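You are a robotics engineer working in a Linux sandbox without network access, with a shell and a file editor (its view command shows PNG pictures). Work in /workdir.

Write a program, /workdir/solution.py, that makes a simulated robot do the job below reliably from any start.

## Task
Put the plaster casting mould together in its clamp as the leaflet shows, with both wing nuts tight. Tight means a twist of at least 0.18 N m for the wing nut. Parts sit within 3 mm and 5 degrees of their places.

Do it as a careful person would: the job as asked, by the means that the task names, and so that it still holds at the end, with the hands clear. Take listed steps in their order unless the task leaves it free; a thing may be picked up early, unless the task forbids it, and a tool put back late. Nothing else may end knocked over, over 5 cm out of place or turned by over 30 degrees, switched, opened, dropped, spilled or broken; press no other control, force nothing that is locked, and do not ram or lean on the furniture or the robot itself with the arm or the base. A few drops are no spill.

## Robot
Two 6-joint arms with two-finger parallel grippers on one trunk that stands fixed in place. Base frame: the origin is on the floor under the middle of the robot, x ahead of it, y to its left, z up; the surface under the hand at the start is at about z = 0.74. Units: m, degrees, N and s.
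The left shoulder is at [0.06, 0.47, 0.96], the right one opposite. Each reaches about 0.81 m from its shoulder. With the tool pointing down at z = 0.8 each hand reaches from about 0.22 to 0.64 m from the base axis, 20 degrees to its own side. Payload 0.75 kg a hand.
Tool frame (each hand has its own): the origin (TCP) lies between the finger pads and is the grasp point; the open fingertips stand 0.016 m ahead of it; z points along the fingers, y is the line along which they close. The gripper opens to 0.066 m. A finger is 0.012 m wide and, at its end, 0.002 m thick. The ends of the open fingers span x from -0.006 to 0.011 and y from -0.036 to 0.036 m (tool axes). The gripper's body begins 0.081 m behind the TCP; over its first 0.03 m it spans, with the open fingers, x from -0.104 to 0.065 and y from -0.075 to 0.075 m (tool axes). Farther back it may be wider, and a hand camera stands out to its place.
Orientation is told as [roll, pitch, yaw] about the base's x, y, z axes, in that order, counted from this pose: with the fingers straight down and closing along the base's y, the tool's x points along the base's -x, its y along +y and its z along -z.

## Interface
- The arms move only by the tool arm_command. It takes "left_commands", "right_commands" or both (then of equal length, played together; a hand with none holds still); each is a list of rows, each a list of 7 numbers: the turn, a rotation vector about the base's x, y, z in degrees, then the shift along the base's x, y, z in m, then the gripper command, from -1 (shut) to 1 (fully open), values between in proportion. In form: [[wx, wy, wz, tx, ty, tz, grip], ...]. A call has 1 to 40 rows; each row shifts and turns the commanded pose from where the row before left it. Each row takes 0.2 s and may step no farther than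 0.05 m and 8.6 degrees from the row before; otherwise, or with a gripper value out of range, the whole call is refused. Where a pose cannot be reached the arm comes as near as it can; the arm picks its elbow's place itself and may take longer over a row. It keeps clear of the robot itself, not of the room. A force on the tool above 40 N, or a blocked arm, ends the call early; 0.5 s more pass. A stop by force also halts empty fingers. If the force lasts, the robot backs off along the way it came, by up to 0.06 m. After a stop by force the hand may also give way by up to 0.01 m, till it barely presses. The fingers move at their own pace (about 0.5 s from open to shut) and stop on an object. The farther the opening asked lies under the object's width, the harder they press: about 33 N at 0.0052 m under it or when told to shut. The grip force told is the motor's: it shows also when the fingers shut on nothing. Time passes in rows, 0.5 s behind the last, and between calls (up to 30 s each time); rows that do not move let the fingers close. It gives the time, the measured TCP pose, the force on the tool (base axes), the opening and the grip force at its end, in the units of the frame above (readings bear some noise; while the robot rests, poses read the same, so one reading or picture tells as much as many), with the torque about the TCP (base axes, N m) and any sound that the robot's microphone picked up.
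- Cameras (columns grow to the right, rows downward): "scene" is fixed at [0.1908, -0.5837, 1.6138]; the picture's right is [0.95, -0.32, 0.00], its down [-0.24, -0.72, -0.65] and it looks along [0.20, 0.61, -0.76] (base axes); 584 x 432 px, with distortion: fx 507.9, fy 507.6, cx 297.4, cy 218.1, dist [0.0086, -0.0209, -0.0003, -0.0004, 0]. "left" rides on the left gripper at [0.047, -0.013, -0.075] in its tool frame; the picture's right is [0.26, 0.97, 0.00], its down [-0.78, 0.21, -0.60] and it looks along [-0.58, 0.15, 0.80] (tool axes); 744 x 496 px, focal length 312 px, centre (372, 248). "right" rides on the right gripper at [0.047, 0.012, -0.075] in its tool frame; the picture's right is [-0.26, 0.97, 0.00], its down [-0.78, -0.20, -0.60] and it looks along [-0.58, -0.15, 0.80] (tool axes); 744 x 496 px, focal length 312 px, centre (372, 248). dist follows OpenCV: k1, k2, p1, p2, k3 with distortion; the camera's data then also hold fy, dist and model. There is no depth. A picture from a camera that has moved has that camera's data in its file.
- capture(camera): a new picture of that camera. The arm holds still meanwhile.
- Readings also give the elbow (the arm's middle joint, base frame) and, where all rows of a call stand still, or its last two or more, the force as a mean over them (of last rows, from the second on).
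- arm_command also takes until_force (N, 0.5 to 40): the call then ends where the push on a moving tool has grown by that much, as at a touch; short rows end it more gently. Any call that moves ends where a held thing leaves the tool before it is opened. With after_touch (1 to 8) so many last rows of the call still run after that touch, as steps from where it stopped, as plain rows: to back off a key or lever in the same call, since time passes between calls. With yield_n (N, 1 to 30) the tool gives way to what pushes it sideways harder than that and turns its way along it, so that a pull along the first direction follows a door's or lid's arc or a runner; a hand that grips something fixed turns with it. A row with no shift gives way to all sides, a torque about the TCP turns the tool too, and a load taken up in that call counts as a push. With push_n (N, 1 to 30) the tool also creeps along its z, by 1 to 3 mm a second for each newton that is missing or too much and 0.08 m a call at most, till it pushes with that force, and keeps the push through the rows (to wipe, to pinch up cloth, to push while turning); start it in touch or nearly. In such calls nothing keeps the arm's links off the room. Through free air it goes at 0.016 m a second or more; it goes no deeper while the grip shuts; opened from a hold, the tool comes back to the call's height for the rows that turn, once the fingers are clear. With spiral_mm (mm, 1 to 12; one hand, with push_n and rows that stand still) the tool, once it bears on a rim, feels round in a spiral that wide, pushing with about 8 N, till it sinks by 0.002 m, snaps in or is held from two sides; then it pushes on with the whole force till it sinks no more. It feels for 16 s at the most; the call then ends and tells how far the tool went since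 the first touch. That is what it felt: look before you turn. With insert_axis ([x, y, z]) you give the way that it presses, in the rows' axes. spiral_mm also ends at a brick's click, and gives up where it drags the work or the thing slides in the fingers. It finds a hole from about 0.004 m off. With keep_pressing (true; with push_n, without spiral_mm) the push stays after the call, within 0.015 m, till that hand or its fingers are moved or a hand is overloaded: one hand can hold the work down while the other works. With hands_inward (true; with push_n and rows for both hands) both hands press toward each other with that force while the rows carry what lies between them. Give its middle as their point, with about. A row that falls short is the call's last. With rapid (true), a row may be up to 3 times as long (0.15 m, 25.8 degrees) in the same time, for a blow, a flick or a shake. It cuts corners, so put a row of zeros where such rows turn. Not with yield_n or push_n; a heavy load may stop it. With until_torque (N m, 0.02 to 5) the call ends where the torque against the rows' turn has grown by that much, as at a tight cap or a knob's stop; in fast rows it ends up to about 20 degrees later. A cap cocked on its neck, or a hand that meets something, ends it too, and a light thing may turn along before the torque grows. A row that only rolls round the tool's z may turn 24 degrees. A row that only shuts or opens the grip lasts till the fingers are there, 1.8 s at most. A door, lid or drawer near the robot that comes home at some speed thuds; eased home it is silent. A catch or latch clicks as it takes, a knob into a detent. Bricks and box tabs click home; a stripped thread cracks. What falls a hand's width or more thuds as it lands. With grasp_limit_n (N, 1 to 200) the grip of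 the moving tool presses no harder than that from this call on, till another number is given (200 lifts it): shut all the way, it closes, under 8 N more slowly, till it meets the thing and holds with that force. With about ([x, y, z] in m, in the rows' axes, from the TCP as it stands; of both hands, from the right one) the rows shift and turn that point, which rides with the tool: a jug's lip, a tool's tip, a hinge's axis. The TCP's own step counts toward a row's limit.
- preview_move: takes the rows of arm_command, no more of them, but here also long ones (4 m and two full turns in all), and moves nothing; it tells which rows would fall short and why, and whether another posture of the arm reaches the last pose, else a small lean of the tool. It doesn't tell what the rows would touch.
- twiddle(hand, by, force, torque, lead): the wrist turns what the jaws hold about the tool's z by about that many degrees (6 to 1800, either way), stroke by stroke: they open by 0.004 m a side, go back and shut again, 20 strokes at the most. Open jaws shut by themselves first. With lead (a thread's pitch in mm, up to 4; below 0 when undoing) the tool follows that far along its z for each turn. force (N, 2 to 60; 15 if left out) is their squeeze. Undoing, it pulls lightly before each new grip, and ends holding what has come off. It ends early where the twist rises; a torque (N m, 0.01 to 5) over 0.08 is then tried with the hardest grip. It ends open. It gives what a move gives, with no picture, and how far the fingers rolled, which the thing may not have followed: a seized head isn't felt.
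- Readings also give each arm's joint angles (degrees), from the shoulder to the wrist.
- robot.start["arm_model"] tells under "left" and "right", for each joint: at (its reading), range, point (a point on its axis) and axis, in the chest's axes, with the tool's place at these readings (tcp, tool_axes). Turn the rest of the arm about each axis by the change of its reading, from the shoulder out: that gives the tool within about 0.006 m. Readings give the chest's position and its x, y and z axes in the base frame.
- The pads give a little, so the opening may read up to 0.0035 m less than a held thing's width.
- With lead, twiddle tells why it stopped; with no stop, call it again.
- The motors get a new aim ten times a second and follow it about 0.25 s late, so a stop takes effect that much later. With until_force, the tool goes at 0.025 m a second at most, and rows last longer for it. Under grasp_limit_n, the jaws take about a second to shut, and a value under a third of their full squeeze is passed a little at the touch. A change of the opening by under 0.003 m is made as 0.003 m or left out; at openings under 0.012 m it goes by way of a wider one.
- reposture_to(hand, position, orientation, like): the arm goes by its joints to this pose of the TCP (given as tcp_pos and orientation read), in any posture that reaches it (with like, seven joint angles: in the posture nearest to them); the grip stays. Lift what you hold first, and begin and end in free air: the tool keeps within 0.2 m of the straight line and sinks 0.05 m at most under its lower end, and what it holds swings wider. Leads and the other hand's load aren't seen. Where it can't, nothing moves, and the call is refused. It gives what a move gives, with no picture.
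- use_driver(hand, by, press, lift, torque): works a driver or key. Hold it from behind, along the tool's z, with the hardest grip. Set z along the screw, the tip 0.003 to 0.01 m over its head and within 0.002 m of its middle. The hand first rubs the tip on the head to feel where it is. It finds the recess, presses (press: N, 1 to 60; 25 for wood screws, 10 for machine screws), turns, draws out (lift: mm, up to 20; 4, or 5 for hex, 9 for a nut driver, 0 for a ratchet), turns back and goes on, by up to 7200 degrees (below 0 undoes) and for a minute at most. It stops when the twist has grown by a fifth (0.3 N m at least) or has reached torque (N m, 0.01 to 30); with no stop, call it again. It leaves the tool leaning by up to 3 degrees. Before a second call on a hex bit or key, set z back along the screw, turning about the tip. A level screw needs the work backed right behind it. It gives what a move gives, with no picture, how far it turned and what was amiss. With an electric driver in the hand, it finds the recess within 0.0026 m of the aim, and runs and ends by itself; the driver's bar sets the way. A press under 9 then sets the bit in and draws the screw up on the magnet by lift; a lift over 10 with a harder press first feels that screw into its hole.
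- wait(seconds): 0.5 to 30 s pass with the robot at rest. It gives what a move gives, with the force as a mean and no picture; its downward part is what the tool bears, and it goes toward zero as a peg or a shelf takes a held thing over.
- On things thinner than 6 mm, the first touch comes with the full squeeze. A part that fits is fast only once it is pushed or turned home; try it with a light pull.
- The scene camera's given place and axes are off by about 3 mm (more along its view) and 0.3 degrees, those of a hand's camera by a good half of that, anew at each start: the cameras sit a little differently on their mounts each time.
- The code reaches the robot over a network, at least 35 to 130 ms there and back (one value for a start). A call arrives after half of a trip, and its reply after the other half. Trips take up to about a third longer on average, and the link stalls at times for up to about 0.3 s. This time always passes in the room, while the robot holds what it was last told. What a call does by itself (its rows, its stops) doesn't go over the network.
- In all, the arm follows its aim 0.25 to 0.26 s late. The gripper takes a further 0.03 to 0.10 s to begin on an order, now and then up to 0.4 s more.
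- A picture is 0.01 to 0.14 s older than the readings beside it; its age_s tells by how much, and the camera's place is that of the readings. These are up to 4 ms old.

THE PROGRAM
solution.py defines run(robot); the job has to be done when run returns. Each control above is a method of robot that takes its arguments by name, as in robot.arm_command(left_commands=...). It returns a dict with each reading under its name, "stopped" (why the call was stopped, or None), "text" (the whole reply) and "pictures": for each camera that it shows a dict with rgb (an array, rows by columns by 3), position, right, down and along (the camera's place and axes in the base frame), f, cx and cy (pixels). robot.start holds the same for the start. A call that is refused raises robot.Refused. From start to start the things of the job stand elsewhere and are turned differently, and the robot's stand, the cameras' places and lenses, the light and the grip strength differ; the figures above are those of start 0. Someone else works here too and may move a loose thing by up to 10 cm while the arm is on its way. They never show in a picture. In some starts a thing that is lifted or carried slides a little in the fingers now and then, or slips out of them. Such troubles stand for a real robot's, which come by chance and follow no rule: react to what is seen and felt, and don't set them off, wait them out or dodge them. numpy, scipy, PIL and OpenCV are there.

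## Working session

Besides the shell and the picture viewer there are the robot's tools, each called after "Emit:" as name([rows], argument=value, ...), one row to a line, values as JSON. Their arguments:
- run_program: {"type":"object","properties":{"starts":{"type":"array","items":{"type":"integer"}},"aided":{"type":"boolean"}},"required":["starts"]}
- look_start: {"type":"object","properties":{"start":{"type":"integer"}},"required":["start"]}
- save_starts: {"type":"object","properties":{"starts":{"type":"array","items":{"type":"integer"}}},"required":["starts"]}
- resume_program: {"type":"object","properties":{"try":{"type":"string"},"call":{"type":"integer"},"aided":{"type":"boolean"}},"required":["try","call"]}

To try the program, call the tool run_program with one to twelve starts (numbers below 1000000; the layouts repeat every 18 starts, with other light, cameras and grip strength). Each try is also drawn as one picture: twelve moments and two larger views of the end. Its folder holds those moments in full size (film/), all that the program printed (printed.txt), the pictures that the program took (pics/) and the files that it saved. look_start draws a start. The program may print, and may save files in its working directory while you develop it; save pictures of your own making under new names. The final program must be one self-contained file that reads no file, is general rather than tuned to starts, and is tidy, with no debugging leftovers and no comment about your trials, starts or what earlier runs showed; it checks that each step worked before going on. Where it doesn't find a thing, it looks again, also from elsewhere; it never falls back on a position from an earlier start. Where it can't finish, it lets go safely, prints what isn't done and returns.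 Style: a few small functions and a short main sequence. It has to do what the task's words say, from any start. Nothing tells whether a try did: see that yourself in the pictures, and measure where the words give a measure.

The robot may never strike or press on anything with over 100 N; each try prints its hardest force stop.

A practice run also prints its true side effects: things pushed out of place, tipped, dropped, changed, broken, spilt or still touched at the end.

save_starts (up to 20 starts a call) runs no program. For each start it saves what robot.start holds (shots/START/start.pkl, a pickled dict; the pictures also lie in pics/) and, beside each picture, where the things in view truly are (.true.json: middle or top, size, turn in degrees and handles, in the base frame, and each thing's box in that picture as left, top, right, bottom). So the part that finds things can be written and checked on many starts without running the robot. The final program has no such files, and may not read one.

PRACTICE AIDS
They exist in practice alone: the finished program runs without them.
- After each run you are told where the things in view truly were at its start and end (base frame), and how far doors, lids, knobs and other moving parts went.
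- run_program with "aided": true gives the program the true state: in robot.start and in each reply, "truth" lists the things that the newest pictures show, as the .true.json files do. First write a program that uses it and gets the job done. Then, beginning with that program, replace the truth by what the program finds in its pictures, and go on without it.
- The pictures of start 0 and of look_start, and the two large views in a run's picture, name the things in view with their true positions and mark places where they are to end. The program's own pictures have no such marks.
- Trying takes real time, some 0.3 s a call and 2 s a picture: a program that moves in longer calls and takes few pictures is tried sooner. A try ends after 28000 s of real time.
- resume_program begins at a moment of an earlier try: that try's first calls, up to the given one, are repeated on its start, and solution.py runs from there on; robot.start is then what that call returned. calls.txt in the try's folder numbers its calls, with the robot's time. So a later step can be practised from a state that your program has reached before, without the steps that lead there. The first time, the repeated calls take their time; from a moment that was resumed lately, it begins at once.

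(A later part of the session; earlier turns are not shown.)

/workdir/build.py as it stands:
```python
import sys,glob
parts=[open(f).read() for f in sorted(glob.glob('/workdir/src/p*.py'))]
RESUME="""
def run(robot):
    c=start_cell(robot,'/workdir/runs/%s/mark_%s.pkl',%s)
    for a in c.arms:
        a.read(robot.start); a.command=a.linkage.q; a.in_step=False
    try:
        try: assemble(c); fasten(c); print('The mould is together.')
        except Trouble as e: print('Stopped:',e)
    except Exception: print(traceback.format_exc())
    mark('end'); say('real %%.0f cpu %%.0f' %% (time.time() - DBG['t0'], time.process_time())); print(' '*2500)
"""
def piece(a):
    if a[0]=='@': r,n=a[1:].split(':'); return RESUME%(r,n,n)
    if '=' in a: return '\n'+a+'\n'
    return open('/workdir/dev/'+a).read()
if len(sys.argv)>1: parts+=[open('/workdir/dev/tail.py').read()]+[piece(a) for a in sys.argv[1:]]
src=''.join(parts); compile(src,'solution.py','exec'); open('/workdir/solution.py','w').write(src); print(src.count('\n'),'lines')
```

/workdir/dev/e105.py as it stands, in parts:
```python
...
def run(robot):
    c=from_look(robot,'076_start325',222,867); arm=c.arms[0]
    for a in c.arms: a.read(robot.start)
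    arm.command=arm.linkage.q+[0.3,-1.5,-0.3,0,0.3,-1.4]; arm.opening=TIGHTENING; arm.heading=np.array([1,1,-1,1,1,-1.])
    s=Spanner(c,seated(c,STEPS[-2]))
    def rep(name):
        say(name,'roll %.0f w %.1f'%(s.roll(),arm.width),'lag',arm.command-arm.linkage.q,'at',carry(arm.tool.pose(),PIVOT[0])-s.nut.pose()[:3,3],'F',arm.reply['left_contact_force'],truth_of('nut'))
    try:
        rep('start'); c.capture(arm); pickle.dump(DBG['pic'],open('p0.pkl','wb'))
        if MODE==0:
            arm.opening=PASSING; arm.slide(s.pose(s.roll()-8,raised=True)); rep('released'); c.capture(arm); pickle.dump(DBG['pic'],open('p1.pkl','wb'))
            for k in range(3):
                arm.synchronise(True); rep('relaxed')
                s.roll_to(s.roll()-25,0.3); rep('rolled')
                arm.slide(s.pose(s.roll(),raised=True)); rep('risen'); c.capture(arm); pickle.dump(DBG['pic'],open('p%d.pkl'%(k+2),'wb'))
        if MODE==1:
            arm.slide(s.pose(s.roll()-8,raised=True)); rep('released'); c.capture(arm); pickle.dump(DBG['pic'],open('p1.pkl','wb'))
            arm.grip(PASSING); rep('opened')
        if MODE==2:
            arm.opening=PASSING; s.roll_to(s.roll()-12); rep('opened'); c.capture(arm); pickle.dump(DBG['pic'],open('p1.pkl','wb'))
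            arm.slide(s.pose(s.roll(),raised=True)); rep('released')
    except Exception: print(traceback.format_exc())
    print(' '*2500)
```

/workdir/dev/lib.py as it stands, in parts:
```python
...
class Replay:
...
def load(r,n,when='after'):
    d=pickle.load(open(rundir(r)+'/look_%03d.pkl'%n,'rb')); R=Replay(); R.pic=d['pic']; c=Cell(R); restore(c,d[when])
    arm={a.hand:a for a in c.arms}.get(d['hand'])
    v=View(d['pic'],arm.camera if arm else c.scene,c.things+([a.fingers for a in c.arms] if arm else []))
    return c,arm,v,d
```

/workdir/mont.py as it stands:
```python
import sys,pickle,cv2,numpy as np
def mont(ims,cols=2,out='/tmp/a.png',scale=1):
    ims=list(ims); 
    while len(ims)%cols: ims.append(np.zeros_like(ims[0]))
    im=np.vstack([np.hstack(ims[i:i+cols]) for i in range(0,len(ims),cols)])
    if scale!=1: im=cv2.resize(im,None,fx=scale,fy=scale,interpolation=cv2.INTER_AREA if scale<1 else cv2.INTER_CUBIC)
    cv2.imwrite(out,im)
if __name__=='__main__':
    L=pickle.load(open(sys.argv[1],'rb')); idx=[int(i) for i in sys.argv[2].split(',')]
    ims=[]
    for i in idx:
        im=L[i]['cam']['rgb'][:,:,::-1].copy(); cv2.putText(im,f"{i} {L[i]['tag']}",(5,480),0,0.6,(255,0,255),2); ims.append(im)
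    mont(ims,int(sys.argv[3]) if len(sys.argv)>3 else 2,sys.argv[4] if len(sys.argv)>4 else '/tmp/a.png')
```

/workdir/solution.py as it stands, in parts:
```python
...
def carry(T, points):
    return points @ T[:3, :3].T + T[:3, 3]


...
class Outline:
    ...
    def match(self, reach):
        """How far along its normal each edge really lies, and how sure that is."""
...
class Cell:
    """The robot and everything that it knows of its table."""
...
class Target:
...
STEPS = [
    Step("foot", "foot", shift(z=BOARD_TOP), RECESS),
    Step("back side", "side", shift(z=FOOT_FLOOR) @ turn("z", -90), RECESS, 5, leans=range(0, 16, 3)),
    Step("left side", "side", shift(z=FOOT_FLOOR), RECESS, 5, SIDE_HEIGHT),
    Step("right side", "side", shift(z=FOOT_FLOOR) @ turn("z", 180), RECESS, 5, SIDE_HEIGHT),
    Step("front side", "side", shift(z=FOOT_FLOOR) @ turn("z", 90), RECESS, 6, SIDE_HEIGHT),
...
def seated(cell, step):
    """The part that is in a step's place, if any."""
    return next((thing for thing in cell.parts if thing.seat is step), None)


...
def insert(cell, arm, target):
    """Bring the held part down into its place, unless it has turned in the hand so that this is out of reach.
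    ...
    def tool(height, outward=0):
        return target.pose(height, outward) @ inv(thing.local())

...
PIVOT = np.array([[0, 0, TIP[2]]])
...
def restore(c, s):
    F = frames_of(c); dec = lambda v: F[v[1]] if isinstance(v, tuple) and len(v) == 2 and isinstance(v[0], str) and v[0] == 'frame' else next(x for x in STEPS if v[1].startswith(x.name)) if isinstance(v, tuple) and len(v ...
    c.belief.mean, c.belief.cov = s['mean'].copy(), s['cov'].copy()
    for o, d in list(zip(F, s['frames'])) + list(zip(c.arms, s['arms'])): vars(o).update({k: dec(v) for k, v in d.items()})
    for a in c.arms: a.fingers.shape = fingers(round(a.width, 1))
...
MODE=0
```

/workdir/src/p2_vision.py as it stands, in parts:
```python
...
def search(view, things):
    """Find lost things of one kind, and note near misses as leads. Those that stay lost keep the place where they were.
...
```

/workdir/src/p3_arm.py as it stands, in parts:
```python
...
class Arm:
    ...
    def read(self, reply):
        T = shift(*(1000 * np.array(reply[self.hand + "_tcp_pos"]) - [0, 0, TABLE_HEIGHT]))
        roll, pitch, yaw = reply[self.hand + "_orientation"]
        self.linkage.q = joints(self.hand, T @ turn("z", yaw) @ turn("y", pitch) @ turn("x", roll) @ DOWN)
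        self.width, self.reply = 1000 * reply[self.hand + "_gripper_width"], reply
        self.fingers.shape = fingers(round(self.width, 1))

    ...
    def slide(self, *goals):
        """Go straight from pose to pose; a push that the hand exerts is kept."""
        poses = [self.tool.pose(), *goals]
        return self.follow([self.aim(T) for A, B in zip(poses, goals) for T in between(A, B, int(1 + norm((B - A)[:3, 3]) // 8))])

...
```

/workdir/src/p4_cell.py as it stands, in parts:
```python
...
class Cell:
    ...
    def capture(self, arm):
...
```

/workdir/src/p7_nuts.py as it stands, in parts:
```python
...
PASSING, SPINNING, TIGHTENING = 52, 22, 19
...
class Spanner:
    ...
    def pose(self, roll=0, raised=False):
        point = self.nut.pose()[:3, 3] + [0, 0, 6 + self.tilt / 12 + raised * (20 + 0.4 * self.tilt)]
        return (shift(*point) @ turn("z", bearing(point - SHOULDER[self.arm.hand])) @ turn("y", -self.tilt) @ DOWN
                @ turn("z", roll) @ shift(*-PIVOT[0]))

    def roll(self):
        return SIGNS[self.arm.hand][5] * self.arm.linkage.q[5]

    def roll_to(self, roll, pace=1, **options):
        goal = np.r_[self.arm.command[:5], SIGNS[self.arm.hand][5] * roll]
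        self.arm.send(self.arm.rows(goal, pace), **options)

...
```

```bash
cd /workdir; cp old/tidy/solution_075.py solution.py; cut -c1-260 runs/078_start325/printed.txt | grep -v "^ *$"; cat > dev/pk.py <<'E'
import sys,glob,pickle,cv2,numpy as np
sys.path.insert(0,'/workdir')
from mont import mont
ims=[]
for f in sorted(sum((glob.glob('/workdir/runs/%s_start*/p?.pkl'%r) for r in sys.argv[1:]),[])):
    im=np.ascontiguousarray(pickle.load(open(f,'rb'))['rgb'][:,:,::-1]).astype(np.uint8)
    im=cv2.resize(im[40:340,170:570],None,fx=2,fy=2,interpolation=cv2.INTER_CUBIC); cv2.putText(im,f[14:17]+f[-7:-4],(5,25),0,0.8,(255,0,255),2); ims.append(im)
mont(ims,2)
E
python dev/pk.py 078
```

```text
[867 0s] start roll -26 w 20.4 lag [ 0.3 -1.5 -0.3  0.   0.3 -1.4] at [ 4.9  5.5 12.3] F [2.0, -1.3, -1.7] []
[869 1747s] released roll -32 w 51.1 lag [ 1.9 -1.6 -3.8  0.9  1.1  0.7] at [ 3.5 21.7 11.3] F [-11.3, 11.1, -18.3] [(140, -124.0, 0), (140, 58.0, 0)]
[871 1748s] relaxed roll -32 w 51.6 lag [ 0.1 -0.1  0.2 -0.2 -0.1  0. ] at [ 3.7 22.  10.9] F [-3.2, 1.7, 5.2] [(140, -124.0, 0), (140, 58.0, 0)]
[872 1749s] rolled roll -56 w 51.1 lag [-0.3 -0.1 -0.2  0.1 -0.5  0.3] at [-0.2 21.2  8.7] F [-5.4, 2.2, 5.6] [(140, -124.0, 0), (140, 80.0, 0)]
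[873 1751s] risen roll -57 w 51.6 lag [ 0.3 -1.7 -1.   0.1  0.   0.1] at [ 1.1  4.1 18.6] F [3.6, -2.1, -0.4] [(140, -124.0, 0), (140, 80.0, 0)]
[875 1752s] relaxed roll -57 w 51.6 lag [ 0.  -0.8  0.2 -0.1 -0.6 -0.1] at [-1.1  5.2  9.9] F [-5.8, 3.2, -0.5] [(140, -124.0, 0), (140, 80.0, 0)]
[876 1753s] rolled roll -81 w 51.6 lag [ 0.  -1.3  0.2 -0.1 -0.6  0.5] at [-1.6  5.4  5.2] F [3.8, -2.5, 1.2] [(140, -124.0, 0), (140, 80.0, 0)]
[877 1755s] risen roll -82 w 51.6 lag [ 0.4 -2.2 -0.4 -0.2 -0.3  0.1] at [ 0.9  2.1 26.9] F [13.7, -7.7, 1.9] [(140, -124.0, 0), (140, 80.0, 0)]
[879 1756s] relaxed roll -82 w 51.6 lag [ 0.  -0.8  0.5 -0.1 -0.6 -0. ] at [-0.7  3.2 20.3] F [1.3, -0.1, 1.4] [(140, -124.0, 0), (140, 80.0, 0)]
[880 1757s] rolled roll -106 w 51.6 lag [ 0.  -1.2 -0.  -0.1 -0.3  0.5] at [-1.7  3.8 12.9] F [-3.3, 1.1, -0.6] [(140, -124.0, 0), (140, 80.0, 0)]
[881 1758s] risen roll -107 w 51.6 lag [ 0.4 -2.9  0.4 -0.1 -0.8  0.3] at [-0.3  2.3 22.9] F [0.9, 0.2, -3.4] [(140, -124.0, 0), (140, 80.0, 0)]
```

View /tmp/a.png

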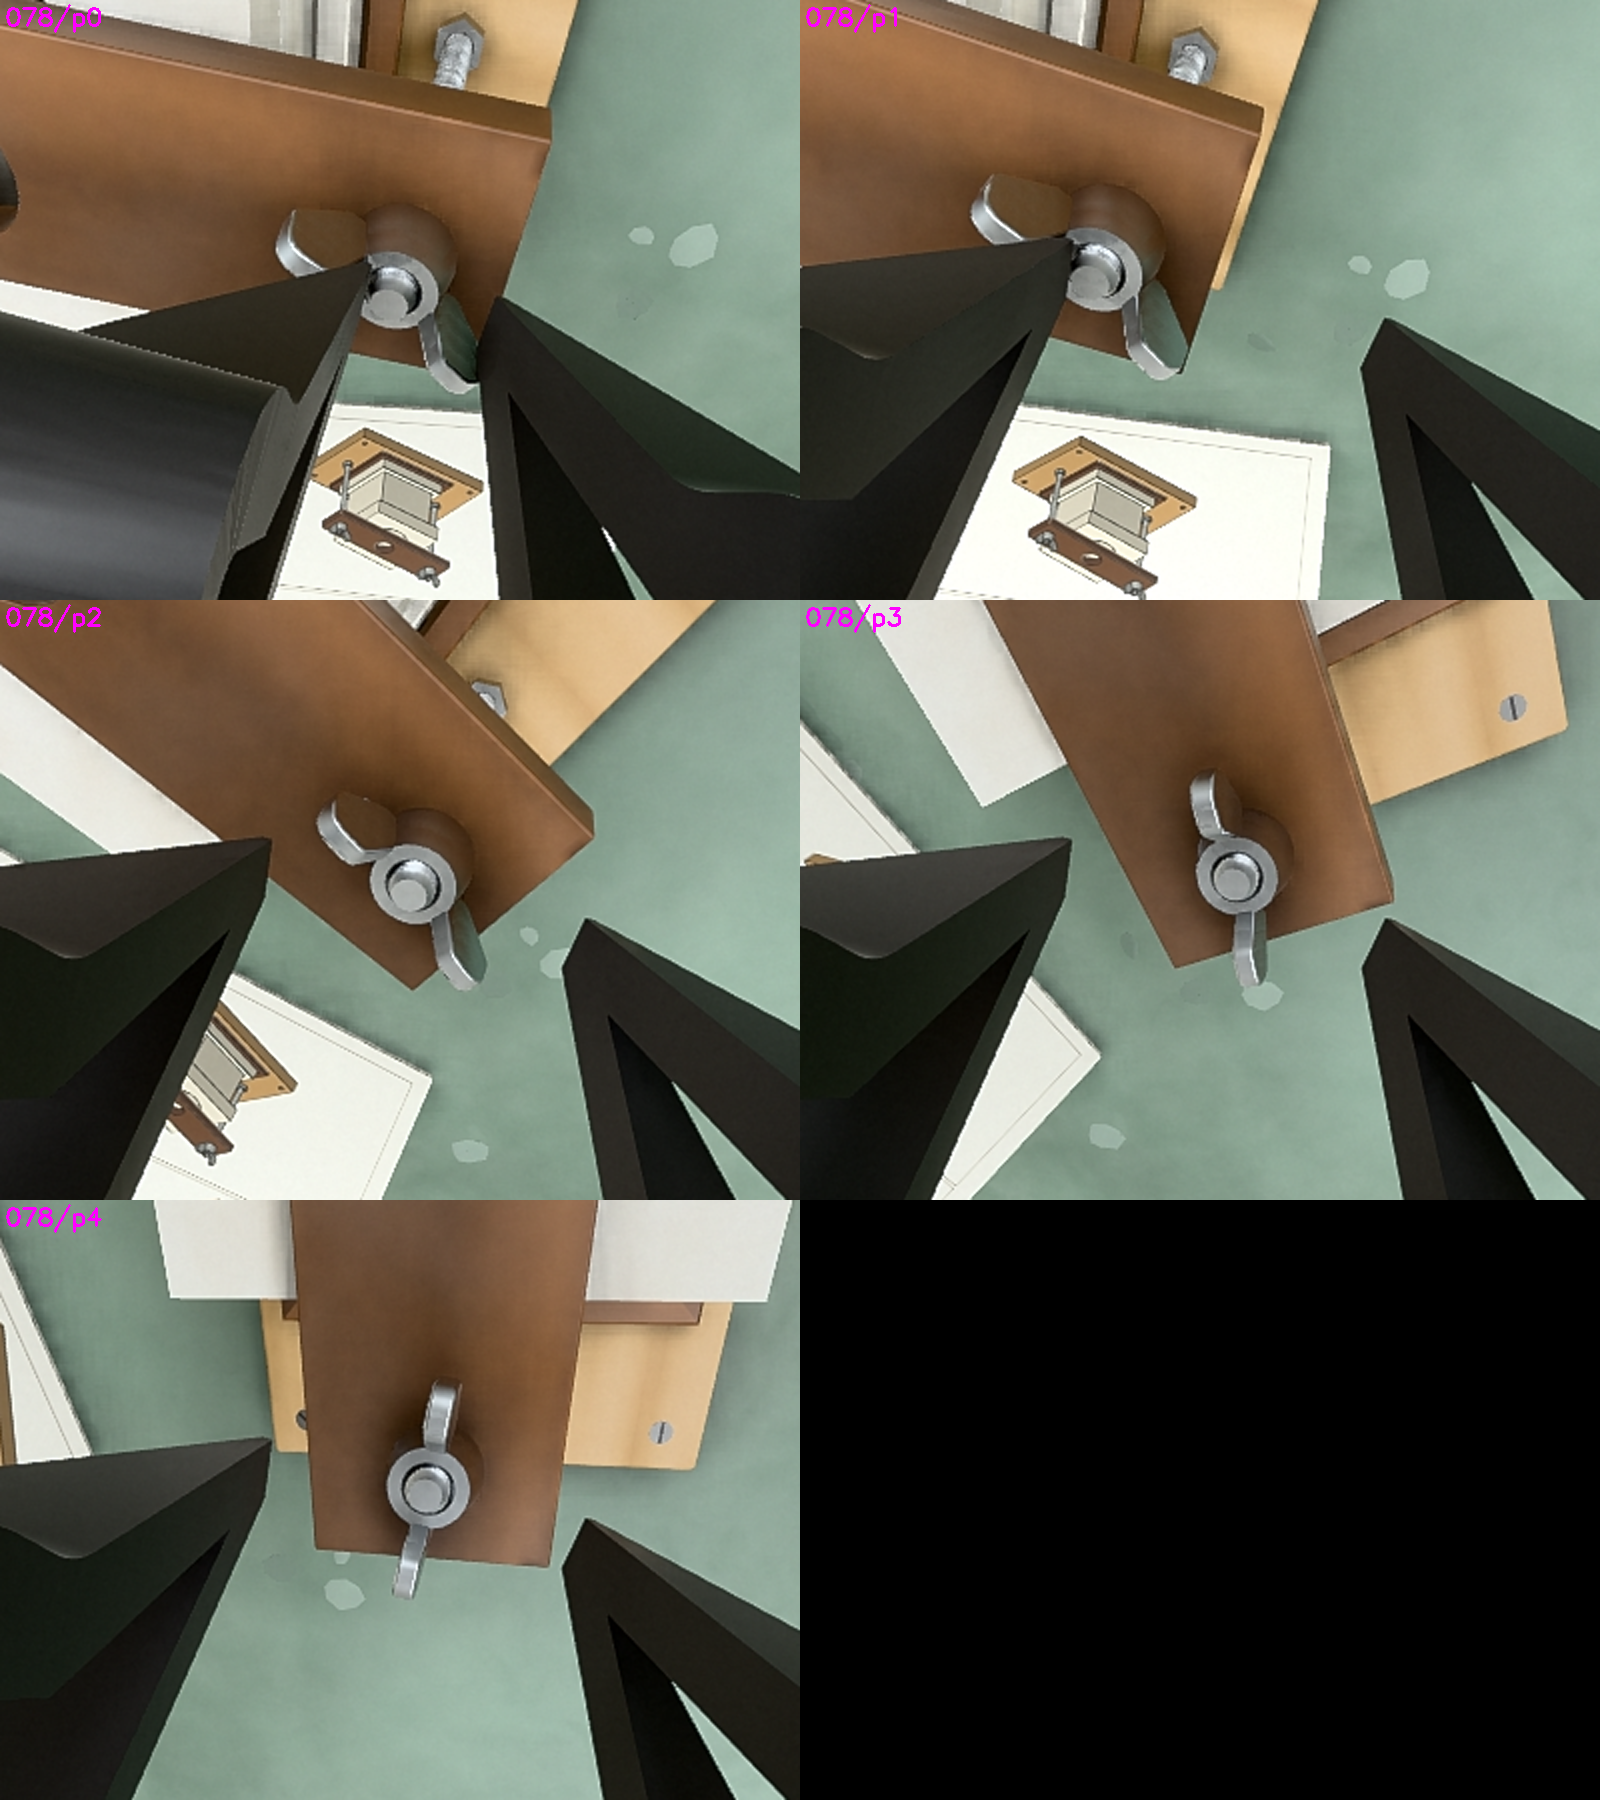

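```bash
cd /workdir; python build.py e105.py MODE=1
```

```text
2066 lines
```

Emit:
resume_program(try="076_start325", call=867, aided=true)

```text
start 325: the program ran to its end; ended at 1748 s after 4 calls; force stops 0; side effects: mould nut1 is still touched; picture: runs/079_start325/film.png
truly, at the start (base frame, m): mould foot middle [0.481, 0.252, 0.754], turned 154.0 degrees; mould side middle [0.579, -0.138, 0.775], turned -86.0 degrees; mould side middle [0.432, -0.034, 0.775], turned 154.0 degrees; mould side middle [0.567, -0.354, 0.775], turned 164.0 degrees; mould side middle [0.323, -0.118, 0.775], turned -125.0 degrees; pouring collar middle [0.476, 0.444, 0.751], turned 51.0 degrees; clamp bar middle [0.661, 0.426, 0.746], turned 56.0 degrees; wing nut middle [0.597, -0.271, 0.75], turned 16.0 degrees; wing nut middle [0.445, 0.037, 0.75], turned 45.0 degrees
truly, at the end (base frame, m): mould foot middle [0.586, 0.049, 0.772], turned 90.0 degrees; mould side middle [0.556, 0.049, 0.807], turned -89.0 degrees; mould side middle [0.616, 0.049, 0.807], turned 90.0 degrees; mould side middle [0.586, 0.019, 0.807], turned 0.0 degrees; mould side middle [0.585, 0.08, 0.807], turned -180.0 degrees; pouring collar middle [0.585, 0.05, 0.847], turned -90.0 degrees; clamp bar middle [0.585, 0.051, 0.864], turned -91.0 degrees; wing nut middle [0.585, -0.035, 0.88], turned -124.0 degrees; wing nut middle [0.585, 0.135, 0.88], turned 59.0 degrees; leaflet middle [0.875, 0.056, 0.873], turned -79.0 degrees
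```

```bash
cd /workdir; cp old/tidy/solution_075.py solution.py; cut -c1-260 runs/079_start325/printed.txt | grep -v "^ *$"
```

```text
[867 0s] start roll -26 w 20.4 lag [ 0.3 -1.5 -0.3  0.   0.3 -1.4] at [ 4.9  5.5 12.3] F [2.0, -1.3, -1.7] []
[869 1747s] released roll -32 w 20.2 lag [ 0.8 -1.6 -3.8  0.5  3.3  0.8] at [ 3.3  6.4 12.4] F [-1.6, 3.3, -22.9] [(140, -124.0, 0), (140, 57.0, 0)]
[871 1748s] opened roll -32 w 51.6 lag [ 1.8 -1.8 -3.3  1.   0.7  0.5] at [ 3.2 21.8 11.5] F [-8.9, 9.3, -15.4] [(140, -124.0, 0), (140, 59.0, 0)]
```

```bash
cd /workdir; python - <<'E'
p='dev/e105.py'; s=open(p).read()
s=s.replace("        if MODE==1:","""        if MODE==4:
            arm.opening=PASSING; arm.slide(s.pose(s.roll()-8,raised=True)); rep('released')
            for k in range(6):
                s.roll_to(s.roll()-8); c.capture(arm); rep('rolled')
        if MODE==1:""")
open(p,'w').write(s)
E
python build.py e105.py MODE=4
```

```text
2070 lines
```

Emit:
resume_program(try="076_start325", call=867, aided=true)

```text
start 325: the program ran to its end; ended at 1753 s after 14 calls; force stops 0; side effects: none; picture: runs/080_start325/film.png
truly, at the start (base frame, m): mould foot middle [0.481, 0.252, 0.754], turned 154.0 degrees; mould side middle [0.579, -0.138, 0.775], turned -86.0 degrees; mould side middle [0.432, -0.034, 0.775], turned 154.0 degrees; mould side middle [0.567, -0.354, 0.775], turned 164.0 degrees; mould side middle [0.323, -0.118, 0.775], turned -125.0 degrees; pouring collar middle [0.476, 0.444, 0.751], turned 51.0 degrees; clamp bar middle [0.661, 0.426, 0.746], turned 56.0 degrees; wing nut middle [0.597, -0.271, 0.75], turned 16.0 degrees; wing nut middle [0.445, 0.037, 0.75], turned 45.0 degrees
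truly, at the end (base frame, m): mould foot middle [0.586, 0.049, 0.772], turned 90.0 degrees; mould side middle [0.556, 0.049, 0.807], turned -89.0 degrees; mould side middle [0.616, 0.049, 0.807], turned 90.0 degrees; mould side middle [0.586, 0.019, 0.807], turned 0.0 degrees; mould side middle [0.585, 0.08, 0.807], turned -180.0 degrees; pouring collar middle [0.585, 0.05, 0.847], turned -90.0 degrees; clamp bar middle [0.585, 0.051, 0.864], turned -91.0 degrees; wing nut middle [0.585, -0.035, 0.88], turned -124.0 degrees; wing nut middle [0.585, 0.135, 0.88], turned 72.0 degrees; leaflet middle [0.875, 0.056, 0.873], turned -79.0 degrees
```

```bash
cd /workdir; cp old/tidy/solution_075.py solution.py; cut -c1-260 runs/080_start325/printed.txt | grep -v "^ *$"; cat > dev/t42.py <<'E'
# how high is the hand at the look after each release?
from lib import *
import re
out=[]
for d in sorted(glob.glob('/workdir/runs/076_start*')):
    n=None; tilt=None
    for l in open(d+'/printed.txt'):
        m=re.match(r'\[(\d+) \d+s\] +(.*)',l)
        if not m: continue
        t=m[2]
        if t.startswith('look'): n=int(t.split()[1])
        if t.startswith('SPANNER'): side=t.split()[1]; tilt=int(t.split()[6])
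        if t.startswith('REL'):
            D=pickle.load(open(d+'/look_%03d.pkl'%n,'rb')); 
            if not out: R=Replay(); R.pic=D['pic']; c=Cell(R)
            restore(c,D['before']); arm={a.hand:a for a in c.arms}[D['hand']]
            nut=seated(c,STEPS[-2 if side=='left' else -1])
            at=carry(arm.tool.pose(),PIVOT[0])-nut.pose()[:3,3]
            out.append((int(d[-3:]),int(m[1]),tilt,*at,at[2]-(6+tilt/12+20+0.4*tilt)))
A=np.array(out); print(len(A)); print(np.percentile(A[:,-1],[1,5,25,50,75,95,99])); print(A[np.argsort(A[:,-1])[:25]])
E
cd dev; python t42.py
```

```text
[867 0s] start roll -26 w 20.4 lag [ 0.3 -1.5 -0.3  0.   0.3 -1.4] at [ 4.9  5.5 12.3] F [2.0, -1.3, -1.7] []
[869 1747s] released roll -32 w 51.1 lag [ 1.9 -1.6 -3.8  0.9  1.1  0.7] at [ 3.5 21.7 11.3] F [-11.3, 11.1, -18.3] [(140, -124.0, 0), (140, 58.0, 0)]
[871 1748s] rolled roll -38 w 49.9 lag [ 1.8 -1.6 -3.7  0.8  0.5  1.3] at [ 0.7 21.8 10.6] F [-7.4, 8.4, -13.2] [(140, -124.0, 0), (140, 62.0, 0)]
[873 1749s] rolled roll -45 w 49.2 lag [ 1.6 -1.7 -3.6  0.8 -0.1  1.2] at [-1.7 20.9 10.3] F [-13.1, 12.1, -13.8] [(140, -124.0, 0), (140, 69.0, 0)]
[875 1750s] rolled roll -53 w 51.6 lag [ 0.  -1.4 -2.6  0.2  0.7  0.2] at [-5.9  1.4 19.4] F [1.2, 0.2, -3.7] [(140, -124.0, 0), (140, 72.0, 0)]
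[877 1750s] rolled roll -61 w 51.6 lag [-0.  -1.5 -1.8  0.   0.4  0.5] at [-5.3 -0.8 23.3] F [-1.5, 0.7, -2.6] [(140, -124.0, 0), (140, 72.0, 0)]
[879 1752s] rolled roll -68 w 51.6 lag [-0.  -1.3 -1.8  0.1  0.5  0.3] at [-4.7 -0.5 25.2] F [1.1, 0.3, -1.8] [(140, -124.0, 0), (140, 72.0, 0)]
[881 1752s] rolled roll -76 w 51.6 lag [-0.  -1.3 -1.7  0.2  0.8  0.3] at [-3.4 -1.3 26.2] F [10.6, -6.6, 1.1] [(140, -124.0, 0), (140, 72.0, 0)]
477
[-17.7 -10.6  -4.7  -2.4  -0.5   2.4   5.8]
[[318.  688.   16.   -6.7  11.6   3.1 -30.6]
 [325.  869.   13.    3.6  21.3  11.3 -21. ]
 [331.  875.   34.   -3.5   6.3  22.8 -19.7]
 [334.  761.   13.  -18.4  -7.5  13.  -19.3]
 [331.  716.   34.    1.1   6.1  24.3 -18.1]
 [331.  691.   34.   -8.5   3.3  24.9 -17.5]
 [331.  780.   34.   -4.6   2.4  26.1 -16.4]
 [331.  623.   34.   -6.    6.   26.4 -16. ]
 [331.  526.    7.  -14.4 -11.5  14.4 -15. ]
 [331.  765.   34.   -3.1   3.   27.5 -14.9]
 [331.  587.   34.   -2.6   5.3  27.9 -14.5]
 [331.  534.    7.   -3.2   1.   14.9 -14.5]
 [325.  848.   28.   -2.   -1.7  26.8 -12.7]
 [334.  771.   13.   -3.2   0.   20.3 -12. ]
 [331.  658.   34.   -4.3   5.7  30.5 -12. ]
 [331.  723.   34.   -2.6   0.4  30.5 -12. ]
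 [331.  817.   34.   -2.2   1.2  30.5 -11.9]
 [321.  679.   19.    1.2 -16.9  23.4 -11.8]
 [325.  636.   28.   -7.9   1.3  27.9 -11.6]
 [331.  796.   34.   14.1  15.7  31.  -11.4]
 [325.  750.   28.   -3.8  -0.9  28.3 -11.2]
 [331.  637.   34.   -2.1  -0.5  31.3 -11.2]
 [331.  757.   34.   -0.2   3.7  31.3 -11.1]
 [331.  743.   34.   -4.3  -0.3  31.4 -11. ]
 [332.  691.   19.   -0.5  -0.2  24.7 -10.4]]
```

```bash
cd /workdir/dev; cat > t43.py <<'E'
import sys,glob,re,numpy as np
for d in sorted(sum((glob.glob('/workdir/runs/%s_start*'%r) for r in sys.argv[1:]),[])):
    out=[]; S=[]; k=0
    for l in open(d+'/printed.txt'):
        m=re.match(r'\[(\d+) \d+s\] +(.*)',l)
        if not m: continue
        t=m[2]
        if t.startswith('SPANNER'): k+=1; side=t.split()[1][0]; tilt=int(t.split()[6]); S=[]
        if t.startswith('roll'):
            at=re.search(r'at \[(.*)\]',t)[1].split(); S.append((float(t.split()[3]),float(t.split()[5]),float(at[2])))
        if t.startswith('REL') and k>3 and S:
            A=np.array(S); w=t.split()
            out.append('%s%d[T%.2f>%.2f w%.1f z%.0f n%d %+d=%s]'%(side,tilt,A[0,0],A[:,0].max(),A[:,1].max(),A[:,2].mean(),len(A),int(w[8]),w[10]))
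    print(d[-12:],' '.join(out))
E
python t43.py 070 071 076
```

```text
070_start134 l19[T0.14>0.66 w23.3 z8 n8 +10=2218] r4[T0.16>0.66 w22.1 z1 n9 +20=2199] l19[T0.17>0.38 w21.1 z4 n14 +41=2259] r4[T0.14>0.66 w22.8 z2 n10 +23=2222] l19[T0.09>0.42 w22.1 z4 n14 +34=2293] r4[T0.14>0.68 w22.3 z1 n4 +0=2222] l19[T0.18>2.44 w19.7 z4 n6 +10=2303]
070_start135 l13[T0.57>0.57 w19.4 z14 n14 +0=2210] r4[T0.30>0.73 w21.7 z2 n8 +21=2205] l13[T0.17>0.97 w22.0 z6 n4 +1=2211] r4[T0.25>0.66 w21.3 z2 n3 +1=2206]
070_start136 r13[T0.24>0.84 w22.4 z4 n4 +0=2249] l4[T0.11>0.67 w20.5 z2 n4 +3=2171]
070_start137 l4[T0.10>0.65 w19.5 z2 n4 +9=2217] r4[T0.28>0.66 w22.2 z3 n6 +12=2196]
070_start138 l16[T0.11>0.15 w19.1 z12 n14 +13=2241] r4[T0.02>0.20 w19.5 z2 n14 +46=2220] l16[T0.14>0.18 w20.8 z4 n14 +53=2293] r4[T0.05>0.53 w21.1 z2 n14 +38=2258] l16[T0.12>0.39 w20.1 z3 n14 +44=2338] r4[T0.07>0.74 w21.8 z3 n6 +4=2261] l16[T0.16>0.63 w20.1 z4 n14 +43=2380] r4[T0.06>0.81 w21.5 z1 n7 +8=2269] l16[T0.08>0.69 w21.8 z8 n7 +5=2385]
070_start139 r13[T0.18>0.66 w21.1 z10 n5 +1=2244] l4[T0.12>0.76 w21.5 z2 n4 +0=2159]
070_start143 r19[T0.25>0.34 w22.7 z4 n14 +38=2247] l4[T0.15>0.68 w22.0 z1 n6 +8=2176] r19[T0.03>0.39 w22.0 z5 n14 +38=2285] l4[T0.13>0.78 w22.9 z2 n5 +1=2178] r19[T0.13>0.55 w23.3 z5 n14 +31=2316] l4[T0.10>0.72 w20.9 z1 n4 +1=2179] r19[T0.11>0.65 w21.8 z6 n4 -1=2315]
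070_start145 l13[T0.17>0.70 w19.9 z5 n14 +47=2176] r28[T0.12>0.33 w23.2 z10 n14 +1=2215] l13[T0.21>0.68 w21.7 z5 n6 +11=2188]
070_start151 r34[T0.10>0.28 w19.6 z7 n14 +45=2257] l7[T0.17>0.71 w21.0 z3 n13 +42=2234] r34[T0.16>0.20 w19.6 z8 n14 +25=2281] l7[T0.12>0.32 w20.4 z1 n14 +48=2282] r34[T0.27>0.41 w22.7 z8 n14 +57=2338] l7[T0.09>1.05 w20.7 z4 n3 +0=2282] r34[T0.26>0.78 w22.4 z12 n3 +5=2343]
070_start163 r28[T0.21>0.62 w22.7 z7 n14 +23=2229] l13[T0.20>0.64 w21.7 z10 n14 +37=2188] r28[T0.07>0.32 w20.6 z6 n14 +33=2262] l13[T0.20>0.85 w23.1 z7 n6 +2=2190] r28[T0.06>0.34 w19.9 z12 n14 +0=2262]
070_start169 r34[T0.19>0.33 w18.6 z7 n14 +37=2254] l7[T0.28>0.71 w21.7 z2 n3 +1=2177] r34[T0.06>0.77 w19.4 z7 n13 +5=2259]
070_start181 r31[T0.06>0.23 w19.8 z6 n14 +37=2254] l13[T0.07>0.40 w20.7 z11 n14 +38=2246] r31[T0.09>0.27 w20.7 z8 n14 +40=2294] l13[T0.05>0.68 w20.7 z8 n7 +10=2256] r31[T0.15>0.37 w21.6 z7 n14 +25=2319] l13[T0.07>0.44 w21.6 z3 n14 +38=2293] r31[T0.15>0.15 w19.3 z9 n14 +0=2319] l13[T0.11>0.75 w21.4 z7 n4 +0=2294]
071_start152 r4[T0.10>0.69 w21.9 z2 n7 +11=2130] l19[T0.11>0.55 w23.8 z5 n11 +13=2313] r4[T0.13>0.77 w22.4 z2 n6 +6=2136] l19[T0.17>0.49 w22.7 z9 n3 +0=2313] r4[T0.16>0.76 w20.5 z1 n5 +6=2142] l19[T0.21>0.49 w23.5 z8 n5 +0=2313] r4[T0.08>0.85 w19.4 z2 n3 +1=2144] l19[T0.07>0.58 w22.4 z5 n5 +0=2312] r4[T0.12>0.69 w22.7 z5 n5 +2=2145] l19[T0.06>0.44 w24.3 z9 n14 +0=2312] r4[T0.24>0.69 w22.4 z6 n5 +1=2147] l19[T0.11>0.40 w23.2 z10 n14 +0=2312] r4[T0.07>0.65 w19.4 z3 n3 +2=2148] l19[T0.13>0.47 w23.2 z10 n14 +0=2311] l19[T-0.06>-0.06 w21.9 z5 n1 -1=2310] r4[T0.19>2.01 w21.6 z0 n7 +10=2158] l19[T0.12>0.50 w23.8 z5 n8 +2=2312]
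071_start154 
071_start156 r4[T0.10>0.62 w20.0 z0 n14 +38=2116] l16[T0.13>0.58 w20.8 z9 n4 +0=2304] r4[T0.08>0.64 w20.6 z5 n6 +5=2121] l16[T0.16>0.64 w21.8 z4 n4 +0=2304] r4[T0.15>0.60 w20.8 z0 n14 +34=2155] l16[T0.15>0.73 w20.6 z12 n6 +1=2305] r4[T0.08>0.81 w19.4 z4 n4 +2=2157]
071_start159 l4[T0.10>0.39 w20.5 z4 n14 +41=2030] r19[T0.12>1.36 w19.8 z4 n8 +20=2326] l4[T0.16>0.54 w20.3 z2 n14 +42=2072] r19[T0.15>0.66 w22.0 z5 n5 +0=2326] l4[T0.11>0.64 w20.9 z3 n12 +32=2103] r19[T0.11>0.77 w21.8 z6 n5 -1=2326] l4[T0.10>0.71 w20.9 z1 n6 +9=2112] r19[T0.13>0.69 w20.4 z5 n3 -1=2325] l4[T0.11>0.66 w19.3 z2 n3 +6=2118] r19[T0.13>0.82 w22.3 z5 n9 +16=2341] l4[T0.11>0.81 w20.8 z3 n5 +5=2123] r19[T0.11>0.59 w21.0 z7 n4 +0=2341] l4[T0.10>0.86 w21.2 z3 n6 +8=2131] r19[T0.14>0.55 w21.0 z5 n4 +1=2341] r19[T0.17>0.17 w23.4 z13 n1 +0=2341] r19[T0.17>0.17 w23.4 z11 n2 +0=2341] l4[T0.06>0.06 w20.8 z6 n1 +10=2141] l4[T0.07>0.96 w21.1 z3 n5 +4=2144] r19[T0.12>0.64 w21.4 z6 n4 +0=2341] l4[T0.07>0.68 w21.5 z3 n5 +3=2148] r19[T0.17>1.12 w19.2 z5 n3 +0=2341] l4[T0.14>0.73 w20.8 z1 n4 +0=2148] r19[T0.15>0.56 w21.2 z6 n4 +0=2340] l4[T0.13>0.65 w21.4 z1 n7 +11=2159]
071_start161 l4[T0.08>0.44 w21.1 z1 n14 +42=2059] r19[T0.08>1.33 w19.6 z5 n4 +2=2317] l4[T0.07>0.59 w21.1 z3 n14 +40=2099] r19[T0.08>0.70 w22.2 z9 n3 +0=2317] l4[T0.01>0.64 w21.1 z1 n6 +9=2108] r19[T0.12>0.76 w22.2 z5 n5 +0=2317] l4[T0.05>0.76 w21.8 z1 n10 +23=2131] r19[T0.13>0.51 w20.4 z5 n3 +0=2317] l4[T0.05>0.65 w21.8 z5 n5 +1=2132] r19[T0.03>1.18 w19.2 z6 n5 +7=2324] l4[T0.07>0.75 w22.2 z2 n5 +2=2134] r19[T0.23>0.50 w20.7 z8 n2 +0=2323] l4[T0.08>0.75 w22.2 z1 n7 +10=2145] r19[T0.42>0.60 w22.9 z8 n4 +7=2331] r16[T-0.02>-0.02 w22.6 z13 n1 +0=2331] l4[T0.09>0.68 w21.8 z2 n5 +3=2147] r16[T0.11>0.46 w20.7 z14 n14 +0=2331] l4[T0.03>0.95 w22.6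 z1 n5 +1=2148] r16[T0.31>0.65 w22.9 z6 n3 +1=2332] l4[T0.08>0.94 w20.4 z1 n4 +1=2149] r16[T0.26>0.70 w22.6 z9 n5 +0=2332] l4[T0.04>0.79 w22.6 z2 n5 +1=2150]
071_start187 l7[T0.21>0.50 w20.8 z5 n14 +43=2190] r34[T0.06>0.59 w19.2 z8 n7 +18=2399] l7[T0.07>0.67 w19.2 z5 n4 +9=2199] r34[T0.11>0.59 w18.7 z9 n4 +0=2400]
071_start199 l13[T0.24>0.60 w22.0 z6 n4 +4=1958] r31[T0.13>0.34 w21.3 z-4 n14 +11=2333] l13[T0.19>0.56 w23.0 z4 n6 +3=1960] r31[T0.16>0.16 w19.2 z7 n14 +0=2333] l13[T0.11>0.62 w22.0 z6 n6 +4=1965] r31[T0.13>0.14 w19.5 z6 n14 +2=2335] l13[T0.16>0.55 w22.0 z6 n4 +2=1967] r31[T0.25>0.50 w22.0 z8 n7 +6=2341] l13[T0.02>0.77 w22.0 z7 n6 +5=1972] r31[T0.39>0.39 w18.2 z7 n1 +27=2368] l13[T0.06>0.71 w22.7 z9 n6 +1=1973] r31[T0.21>0.33 w23.2 z4 n14 +27=2395] l13[T0.09>0.59 w22.7 z9 n4 +1=1974] r31[T0.06>0.55 w22.7 z4 n8 +2=2397] l13[T-0.01>-0.01 w21.7 z11 n1 +11=1985] l13[T0.14>0.59 w22.2 z9 n4 +1=1986] r28[T0.12>0.41 w23.0 z4 n7 +0=2397] l13[T0.24>0.82 w22.7 z6 n4 +1=1987] r28[T0.10>0.41 w22.5 z4 n6 +1=2397] l13[T0.19>0.60 w23.0 z6 n4 +1=1987] r28[T0.13>0.60 w23.2 z5 n8 +0=2397] l13[T0.18>0.60 w22.5 z6 n5 +0=1987] r28[T0.06>0.20 w20.5 z14 n14 -2=2395] l13[T0.17>0.59 w22.5 z8 n4 +1=1988] r28[T0.08>0.51 w23.8 z7 n9 +0=2396] l13[T0.16>0.57 w23.0 z6 n4 +1=1989] r28[T0.05>0.19 w21.7 z12 n14 +0=2396] l13[T0.23>0.55 w23.0 z7 n6 +1=1990] r28[T0.07>0.58 w23.2 z5 n8 +0=2396] l13[T-0.05>-0.05 w22.0 z12 n1 +2=1993] l13[T0.14>0.81 w23.0 z10 n5 +2=1995] r28[T0.17>0.46 w22.7 z8 n6 +0=2396] l13[T0.22>0.59 w22.5 z7 n4 +1=1996] r28[T0.13>0.52 w22.5 z9 n6 +0=2396] l13[T0.20>0.76 w22.5 z8 n4 +0=1996] r28[T0.05>0.18 w20.0 z15 n14 -1=2395] l13[T0.12>0.77 w22.5 z7 n4 +1=1997] r28[T0.80>0.80 w32.8 z-3 n1 +0=2395] l13[T0.17>0.74 w23.5 z4 n4 +1=1997] r28[T0.06>0.18 w20.0 z16 n14 -1=2393] l13[T0.15>0.78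 w23.0 z7 n4 +0=1998] r28[T0.15>0.54 w23.5 z5 n9 +3=2396] l13[T0.14>0.74 w22.7 z7 n4 +1=1999] r28[T0.09>0.30 w22.2 z11 n14 -1=2396] l13[T-0.02>-0.02 w21.7 z10 n1 +18=2017] l13[T0.20>0.56 w22.7 z8 n4 +0=2017] r28[T0.18>0.73 w23.2 z5 n8 +0=2396] l13[T0.23>0.66 w22.5 z7 n4 +1=2018] r28[T0.02>0.22 w19.5 z15 n14 +0=2396] l13[T0.19>0.73 w23.0 z5 n4 +0=2019] r28[T0.11>0.40 w23.0 z4 n7 +0=2396] l13[T0.19>0.61 w22.5 z7 n4 +1=2019] r28[T0.05>0.44 w19.8 z10 n2 +0=2396] l13[T0.13>0.58 w21.7 z9 n4 +0=2020] r28[T0.08>0.23 w21.7 z12 n14 +0=2395] l13[T0.18>0.55 w22.0 z8 n4 +1=2020] r28[T0.09>0.42 w23.0 z8 n6 +0=2396] l13[T0.19>0.83 w23.5 z4 n4 +1=2022] r28[T0.82>0.82 w32.3 z-3 n1 -1=2395]
071_start205 l7[T0.04>0.75 w23.5 z3 n9 +15=2132] r34[T0.18>0.35 w20.2 z7 n6 +14=2309] l7[T0.06>0.76 w22.4 z8 n5 +4=2137] r34[T0.06>0.34 w22.8 z10 n14 +2=2311] l7[T0.23>0.82 w23.0 z3 n4 +2=2138] r34[T0.04>0.27 w22.8 z9 n14 +1=2312] l7[T0.20>0.65 w22.7 z4 n4 +3=2141] r34[T0.09>0.34 w20.6 z7 n6 +3=2315] l7[T0.11>0.66 w23.0 z5 n4 +1=2142] r34[T0.09>0.30 w23.0 z9 n14 -1=2314] l7[T0.10>0.67 w23.0 z5 n4 +1=2142] r34[T0.12>0.30 w22.8 z9 n14 +1=2315] l7[T0.19>1.00 w23.2 z2 n7 +12=2155]
071_start217 l13[T0.16>0.49 w21.0 z3 n14 +43=2139] r31[T0.04>0.33 w20.6 z7 n14 +34=2292] l13[T0.11>0.72 w22.0 z8 n4 +1=2140] r31[T0.18>0.40 w21.0 z6 n7 +9=2301] l13[T0.16>0.82 w21.7 z5 n5 +1=2141] r31[T0.63>0.63 w24.5 z8 n1 +2=2303] l13[T0.15>0.93 w22.4 z7 n6 +2=2142] r31[T0.08>0.40 w19.6 z6 n4 +0=2303] l13[T0.10>0.57 w21.3 z9 n5 +0=2142] r31[T0.22>0.22 w21.3 z9 n14 +19=2322] l13[T0.07>0.89 w20.6 z10 n6 +1=2143] r31[T0.14>0.16 w19.9 z7 n14 +0=2322] l13[T0.11>1.20 w22.0 z4 n5 +1=2144] r31[T0.08>0.34 w23.1 z10 n14 +0=2322] r28[T-0.09>-0.09 w22.0 z20 n1 +0=2322] l13[T0.17>0.74 w22.4 z5 n4 +0=2144] r28[T0.11>0.37 w23.1 z10 n14 +0=2322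] l13[T0.11>0.62 w22.4 z7 n7 +6=2150]
071_start223 l7[T0.39>0.81 w24.5 z2 n4 +5=2156] r34[T0.14>0.38 w22.0 z7 n11 +19=2220] l7[T0.21>0.68 w20.8 z3 n3 +0=2156] r34[T0.06>0.26 w20.5 z8 n14 +14=2233]
071_start235 l13[T0.26>0.56 w20.7 z8 n5 +7=1999] r28[T0.10>0.43 w19.3 z10 n3 +0=2306] l13[T0.08>0.56 w20.2 z9 n11 +24=2023] r28[T0.13>0.35 w22.5 z8 n14 +0=2306] l13[T0.23>0.48 w21.6 z10 n14 +21=2044] r28[T0.05>0.49 w22.4 z7 n10 +11=2317] l13[T0.19>0.62 w20.9 z7 n5 +3=2047] r28[T0.09>0.50 w21.0 z8 n6 +2=2320] l13[T0.11>0.70 w21.6 z4 n5 +4=2051] r28[T0.13>0.43 w18.8 z8 n4 +1=2321] l13[T0.19>0.55 w19.6 z5 n3 +5=2056] r28[T0.09>0.17 w20.4 z12 n14 +3=2324] l13[T0.06>0.61 w19.2 z6 n4 +5=2061] r28[T0.09>0.32 w23.1 z10 n14 +0=2324] r28[T0.02>0.02 w21.8 z17 n1 +11=2334] l13[T-0.02>-0.02 w22.0 z9 n1 +27=2088] l13[T0.08>0.72 w20.9 z11 n5 +1=2089] r28[T0.06>0.13 w17.6 z13 n14 +0=2335] l13[T0.05>0.78 w21.1 z5 n5 +1=2090] r28[T0.08>0.19 w19.2 z12 n14 -1=2333] l13[T0.06>0.83 w28.6 z6 n5 +0=2090] r28[T0.26>0.41 w20.3 z7 n4 +0=2333] l13[T0.03>0.88 w19.0 z3 n3 +0=2090] r28[T0.22>0.44 w20.9 z8 n5 +0=2332] l13[T0.14>0.74 w20.6 z4 n4 +0=2090] r28[T0.04>0.13 w19.5 z15 n14 +0=2332] l13[T0.09>0.74 w20.9 z5 n4 +0=2090] r28[T0.36>0.41 w20.9 z7 n5 +30=2362] l13[T0.06>0.68 w20.6 z6 n4 +0=2090] r28[T0.28>0.46 w23.1 z5 n12 +23=2385] l13[T-0.05>-0.05 w23.0 z4 n1 +0=2090] l13[T0.05>0.81 w22.3 z7 n5 +0=2090] r28[T0.25>0.41 w22.7 z5 n5 +0=2385] l13[T0.04>0.86 w21.4 z5 n5 +1=2090] r28[T0.24>0.44 w22.3 z6 n4 +0=2384] l13[T0.08>0.87 w19.5 z3 n3 +0=2090] r28[T0.24>0.43 w22.3 z7 n4 +0=2384] l13[T0.02>0.91 w21.1 z6 n4 +0=2090] r28[T0.24>0.47 w21.8 z6 n3 +0=2384] l13[T0.21>0.34 w18.9 z1 n14 +66=2157] r28[T0.19>0.40 w22.3 z4 n5 +2=2385] l13[T0.08>0.65 w20.2 z9 n3 +0=2157]
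071_start253 l13[T0.29>0.55 w21.1 z8 n13 +39=2188] r28[T0.14>0.37 w21.4 z5 n14 +31=2420] l13[T0.23>0.56 w22.6 z4 n4 +1=2188] r28[T0.08>1.15 w20.1 z7 n9 +16=2436] l13[T0.11>0.87 w21.8 z10 n5 +3=2191] r28[T0.09>0.96 w22.3 z7 n7 +2=2438]
076_start318 r4[T0.14>0.71 w21.2 z1 n9 +18=2159] l16[T0.11>0.79 w21.6 z5 n5 +1=2297] r4[T0.09>0.69 w19.4 z0 n5 +6=2165]
076_start319 l4[T0.16>0.55 w21.3 z1 n14 +42=2190] r13[T0.28>0.81 w21.5 z2 n8 +17=2221] l4[T0.17>0.68 w20.7 z2 n5 +5=2195] r13[T0.26>0.80 w21.9 z3 n7 +13=2234]
076_start320 l4[T0.10>0.51 w19.0 z3 n14 +47=2193] r4[T0.05>0.70 w21.3 z5 n7 +8=2215] l4[T0.13>0.70 w20.7 z2 n6 +7=2200]
076_start321 l4[T0.23>0.74 w21.4 z4 n13 +35=2136] r19[T0.06>0.60 w21.1 z7 n3 -1=2293] l4[T0.10>0.65 w20.7 z1 n4 +2=2138] r19[T0.10>0.51 w20.7 z6 n3 -1=2292] l4[T0.10>0.69 w21.4 z0 n5 +5=2143]
076_start322 l4[T0.15>0.69 w20.6 z1 n14 +44=2201] r4[T0.23>0.90 w21.8 z3 n4 +1=2211] l4[T0.19>0.67 w21.1 z1 n4 +3=2205]
076_start323 l4[T0.08>0.65 w21.2 z-0 n8 +17=2144] r19[T-0.01>1.01 w19.4 z6 n3 +0=2266] l4[T0.05>0.67 w21.7 z4 n7 +10=2154]
076_start325 l13[T0.25>0.58 w23.8 z-0 n4 +23=2164] r28[T0.17>0.39 w21.4 z5 n14 +32=2417] l13[T0.18>0.63 w20.6 z10 n8 -1=2163] l13[T0.20>0.57 w22.1 z7 n5 +7=2170] r28[T0.09>0.15 w19.7 z11 n14 +0=2417]
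076_start327 r4[T0.11>0.66 w19.8 z4 n11 +35=2147] l19[T0.17>0.38 w21.3 z5 n14 +30=2304] r4[T0.12>0.84 w21.8 z5 n5 +4=2150] l19[T0.08>0.54 w22.6 z5 n9 +7=2311]
076_start328 l4[T0.27>0.59 w21.6 z2 n14 +42=2191] r4[T0.09>0.74 w19.7 z3 n10 +30=2243] l4[T0.11>0.74 w21.1 z3 n4 +2=2194] r4[T0.04>0.97 w21.8 z4 n4 +1=2244]
076_start331 l7[T0.04>0.67 w19.6 z2 n13 +46=2195] r34[T0.04>0.35 w20.2 z6 n13 +38=2427] l7[T0.34>0.84 w21.6 z2 n4 +4=2200] r34[T0.07>0.16 w19.3 z7 n14 -1=2426]
076_start332 r4[T0.09>0.66 w21.8 z3 n8 +15=2153] l19[T0.15>0.38 w21.6 z4 n14 +39=2303] r4[T0.06>0.90 w23.0 z2 n5 +2=2155] l19[T0.10>1.44 w21.1 z7 n5 +0=2303]
076_start334 l4[T0.26>0.47 w22.0 z2 n14 +46=2196] r13[T0.20>0.32 w20.6 z3 n14 +54=2288] l4[T0.13>0.69 w20.6 z4 n4 +2=2198] r13[T0.20>0.81 w21.7 z5 n4 +2=2290]
```

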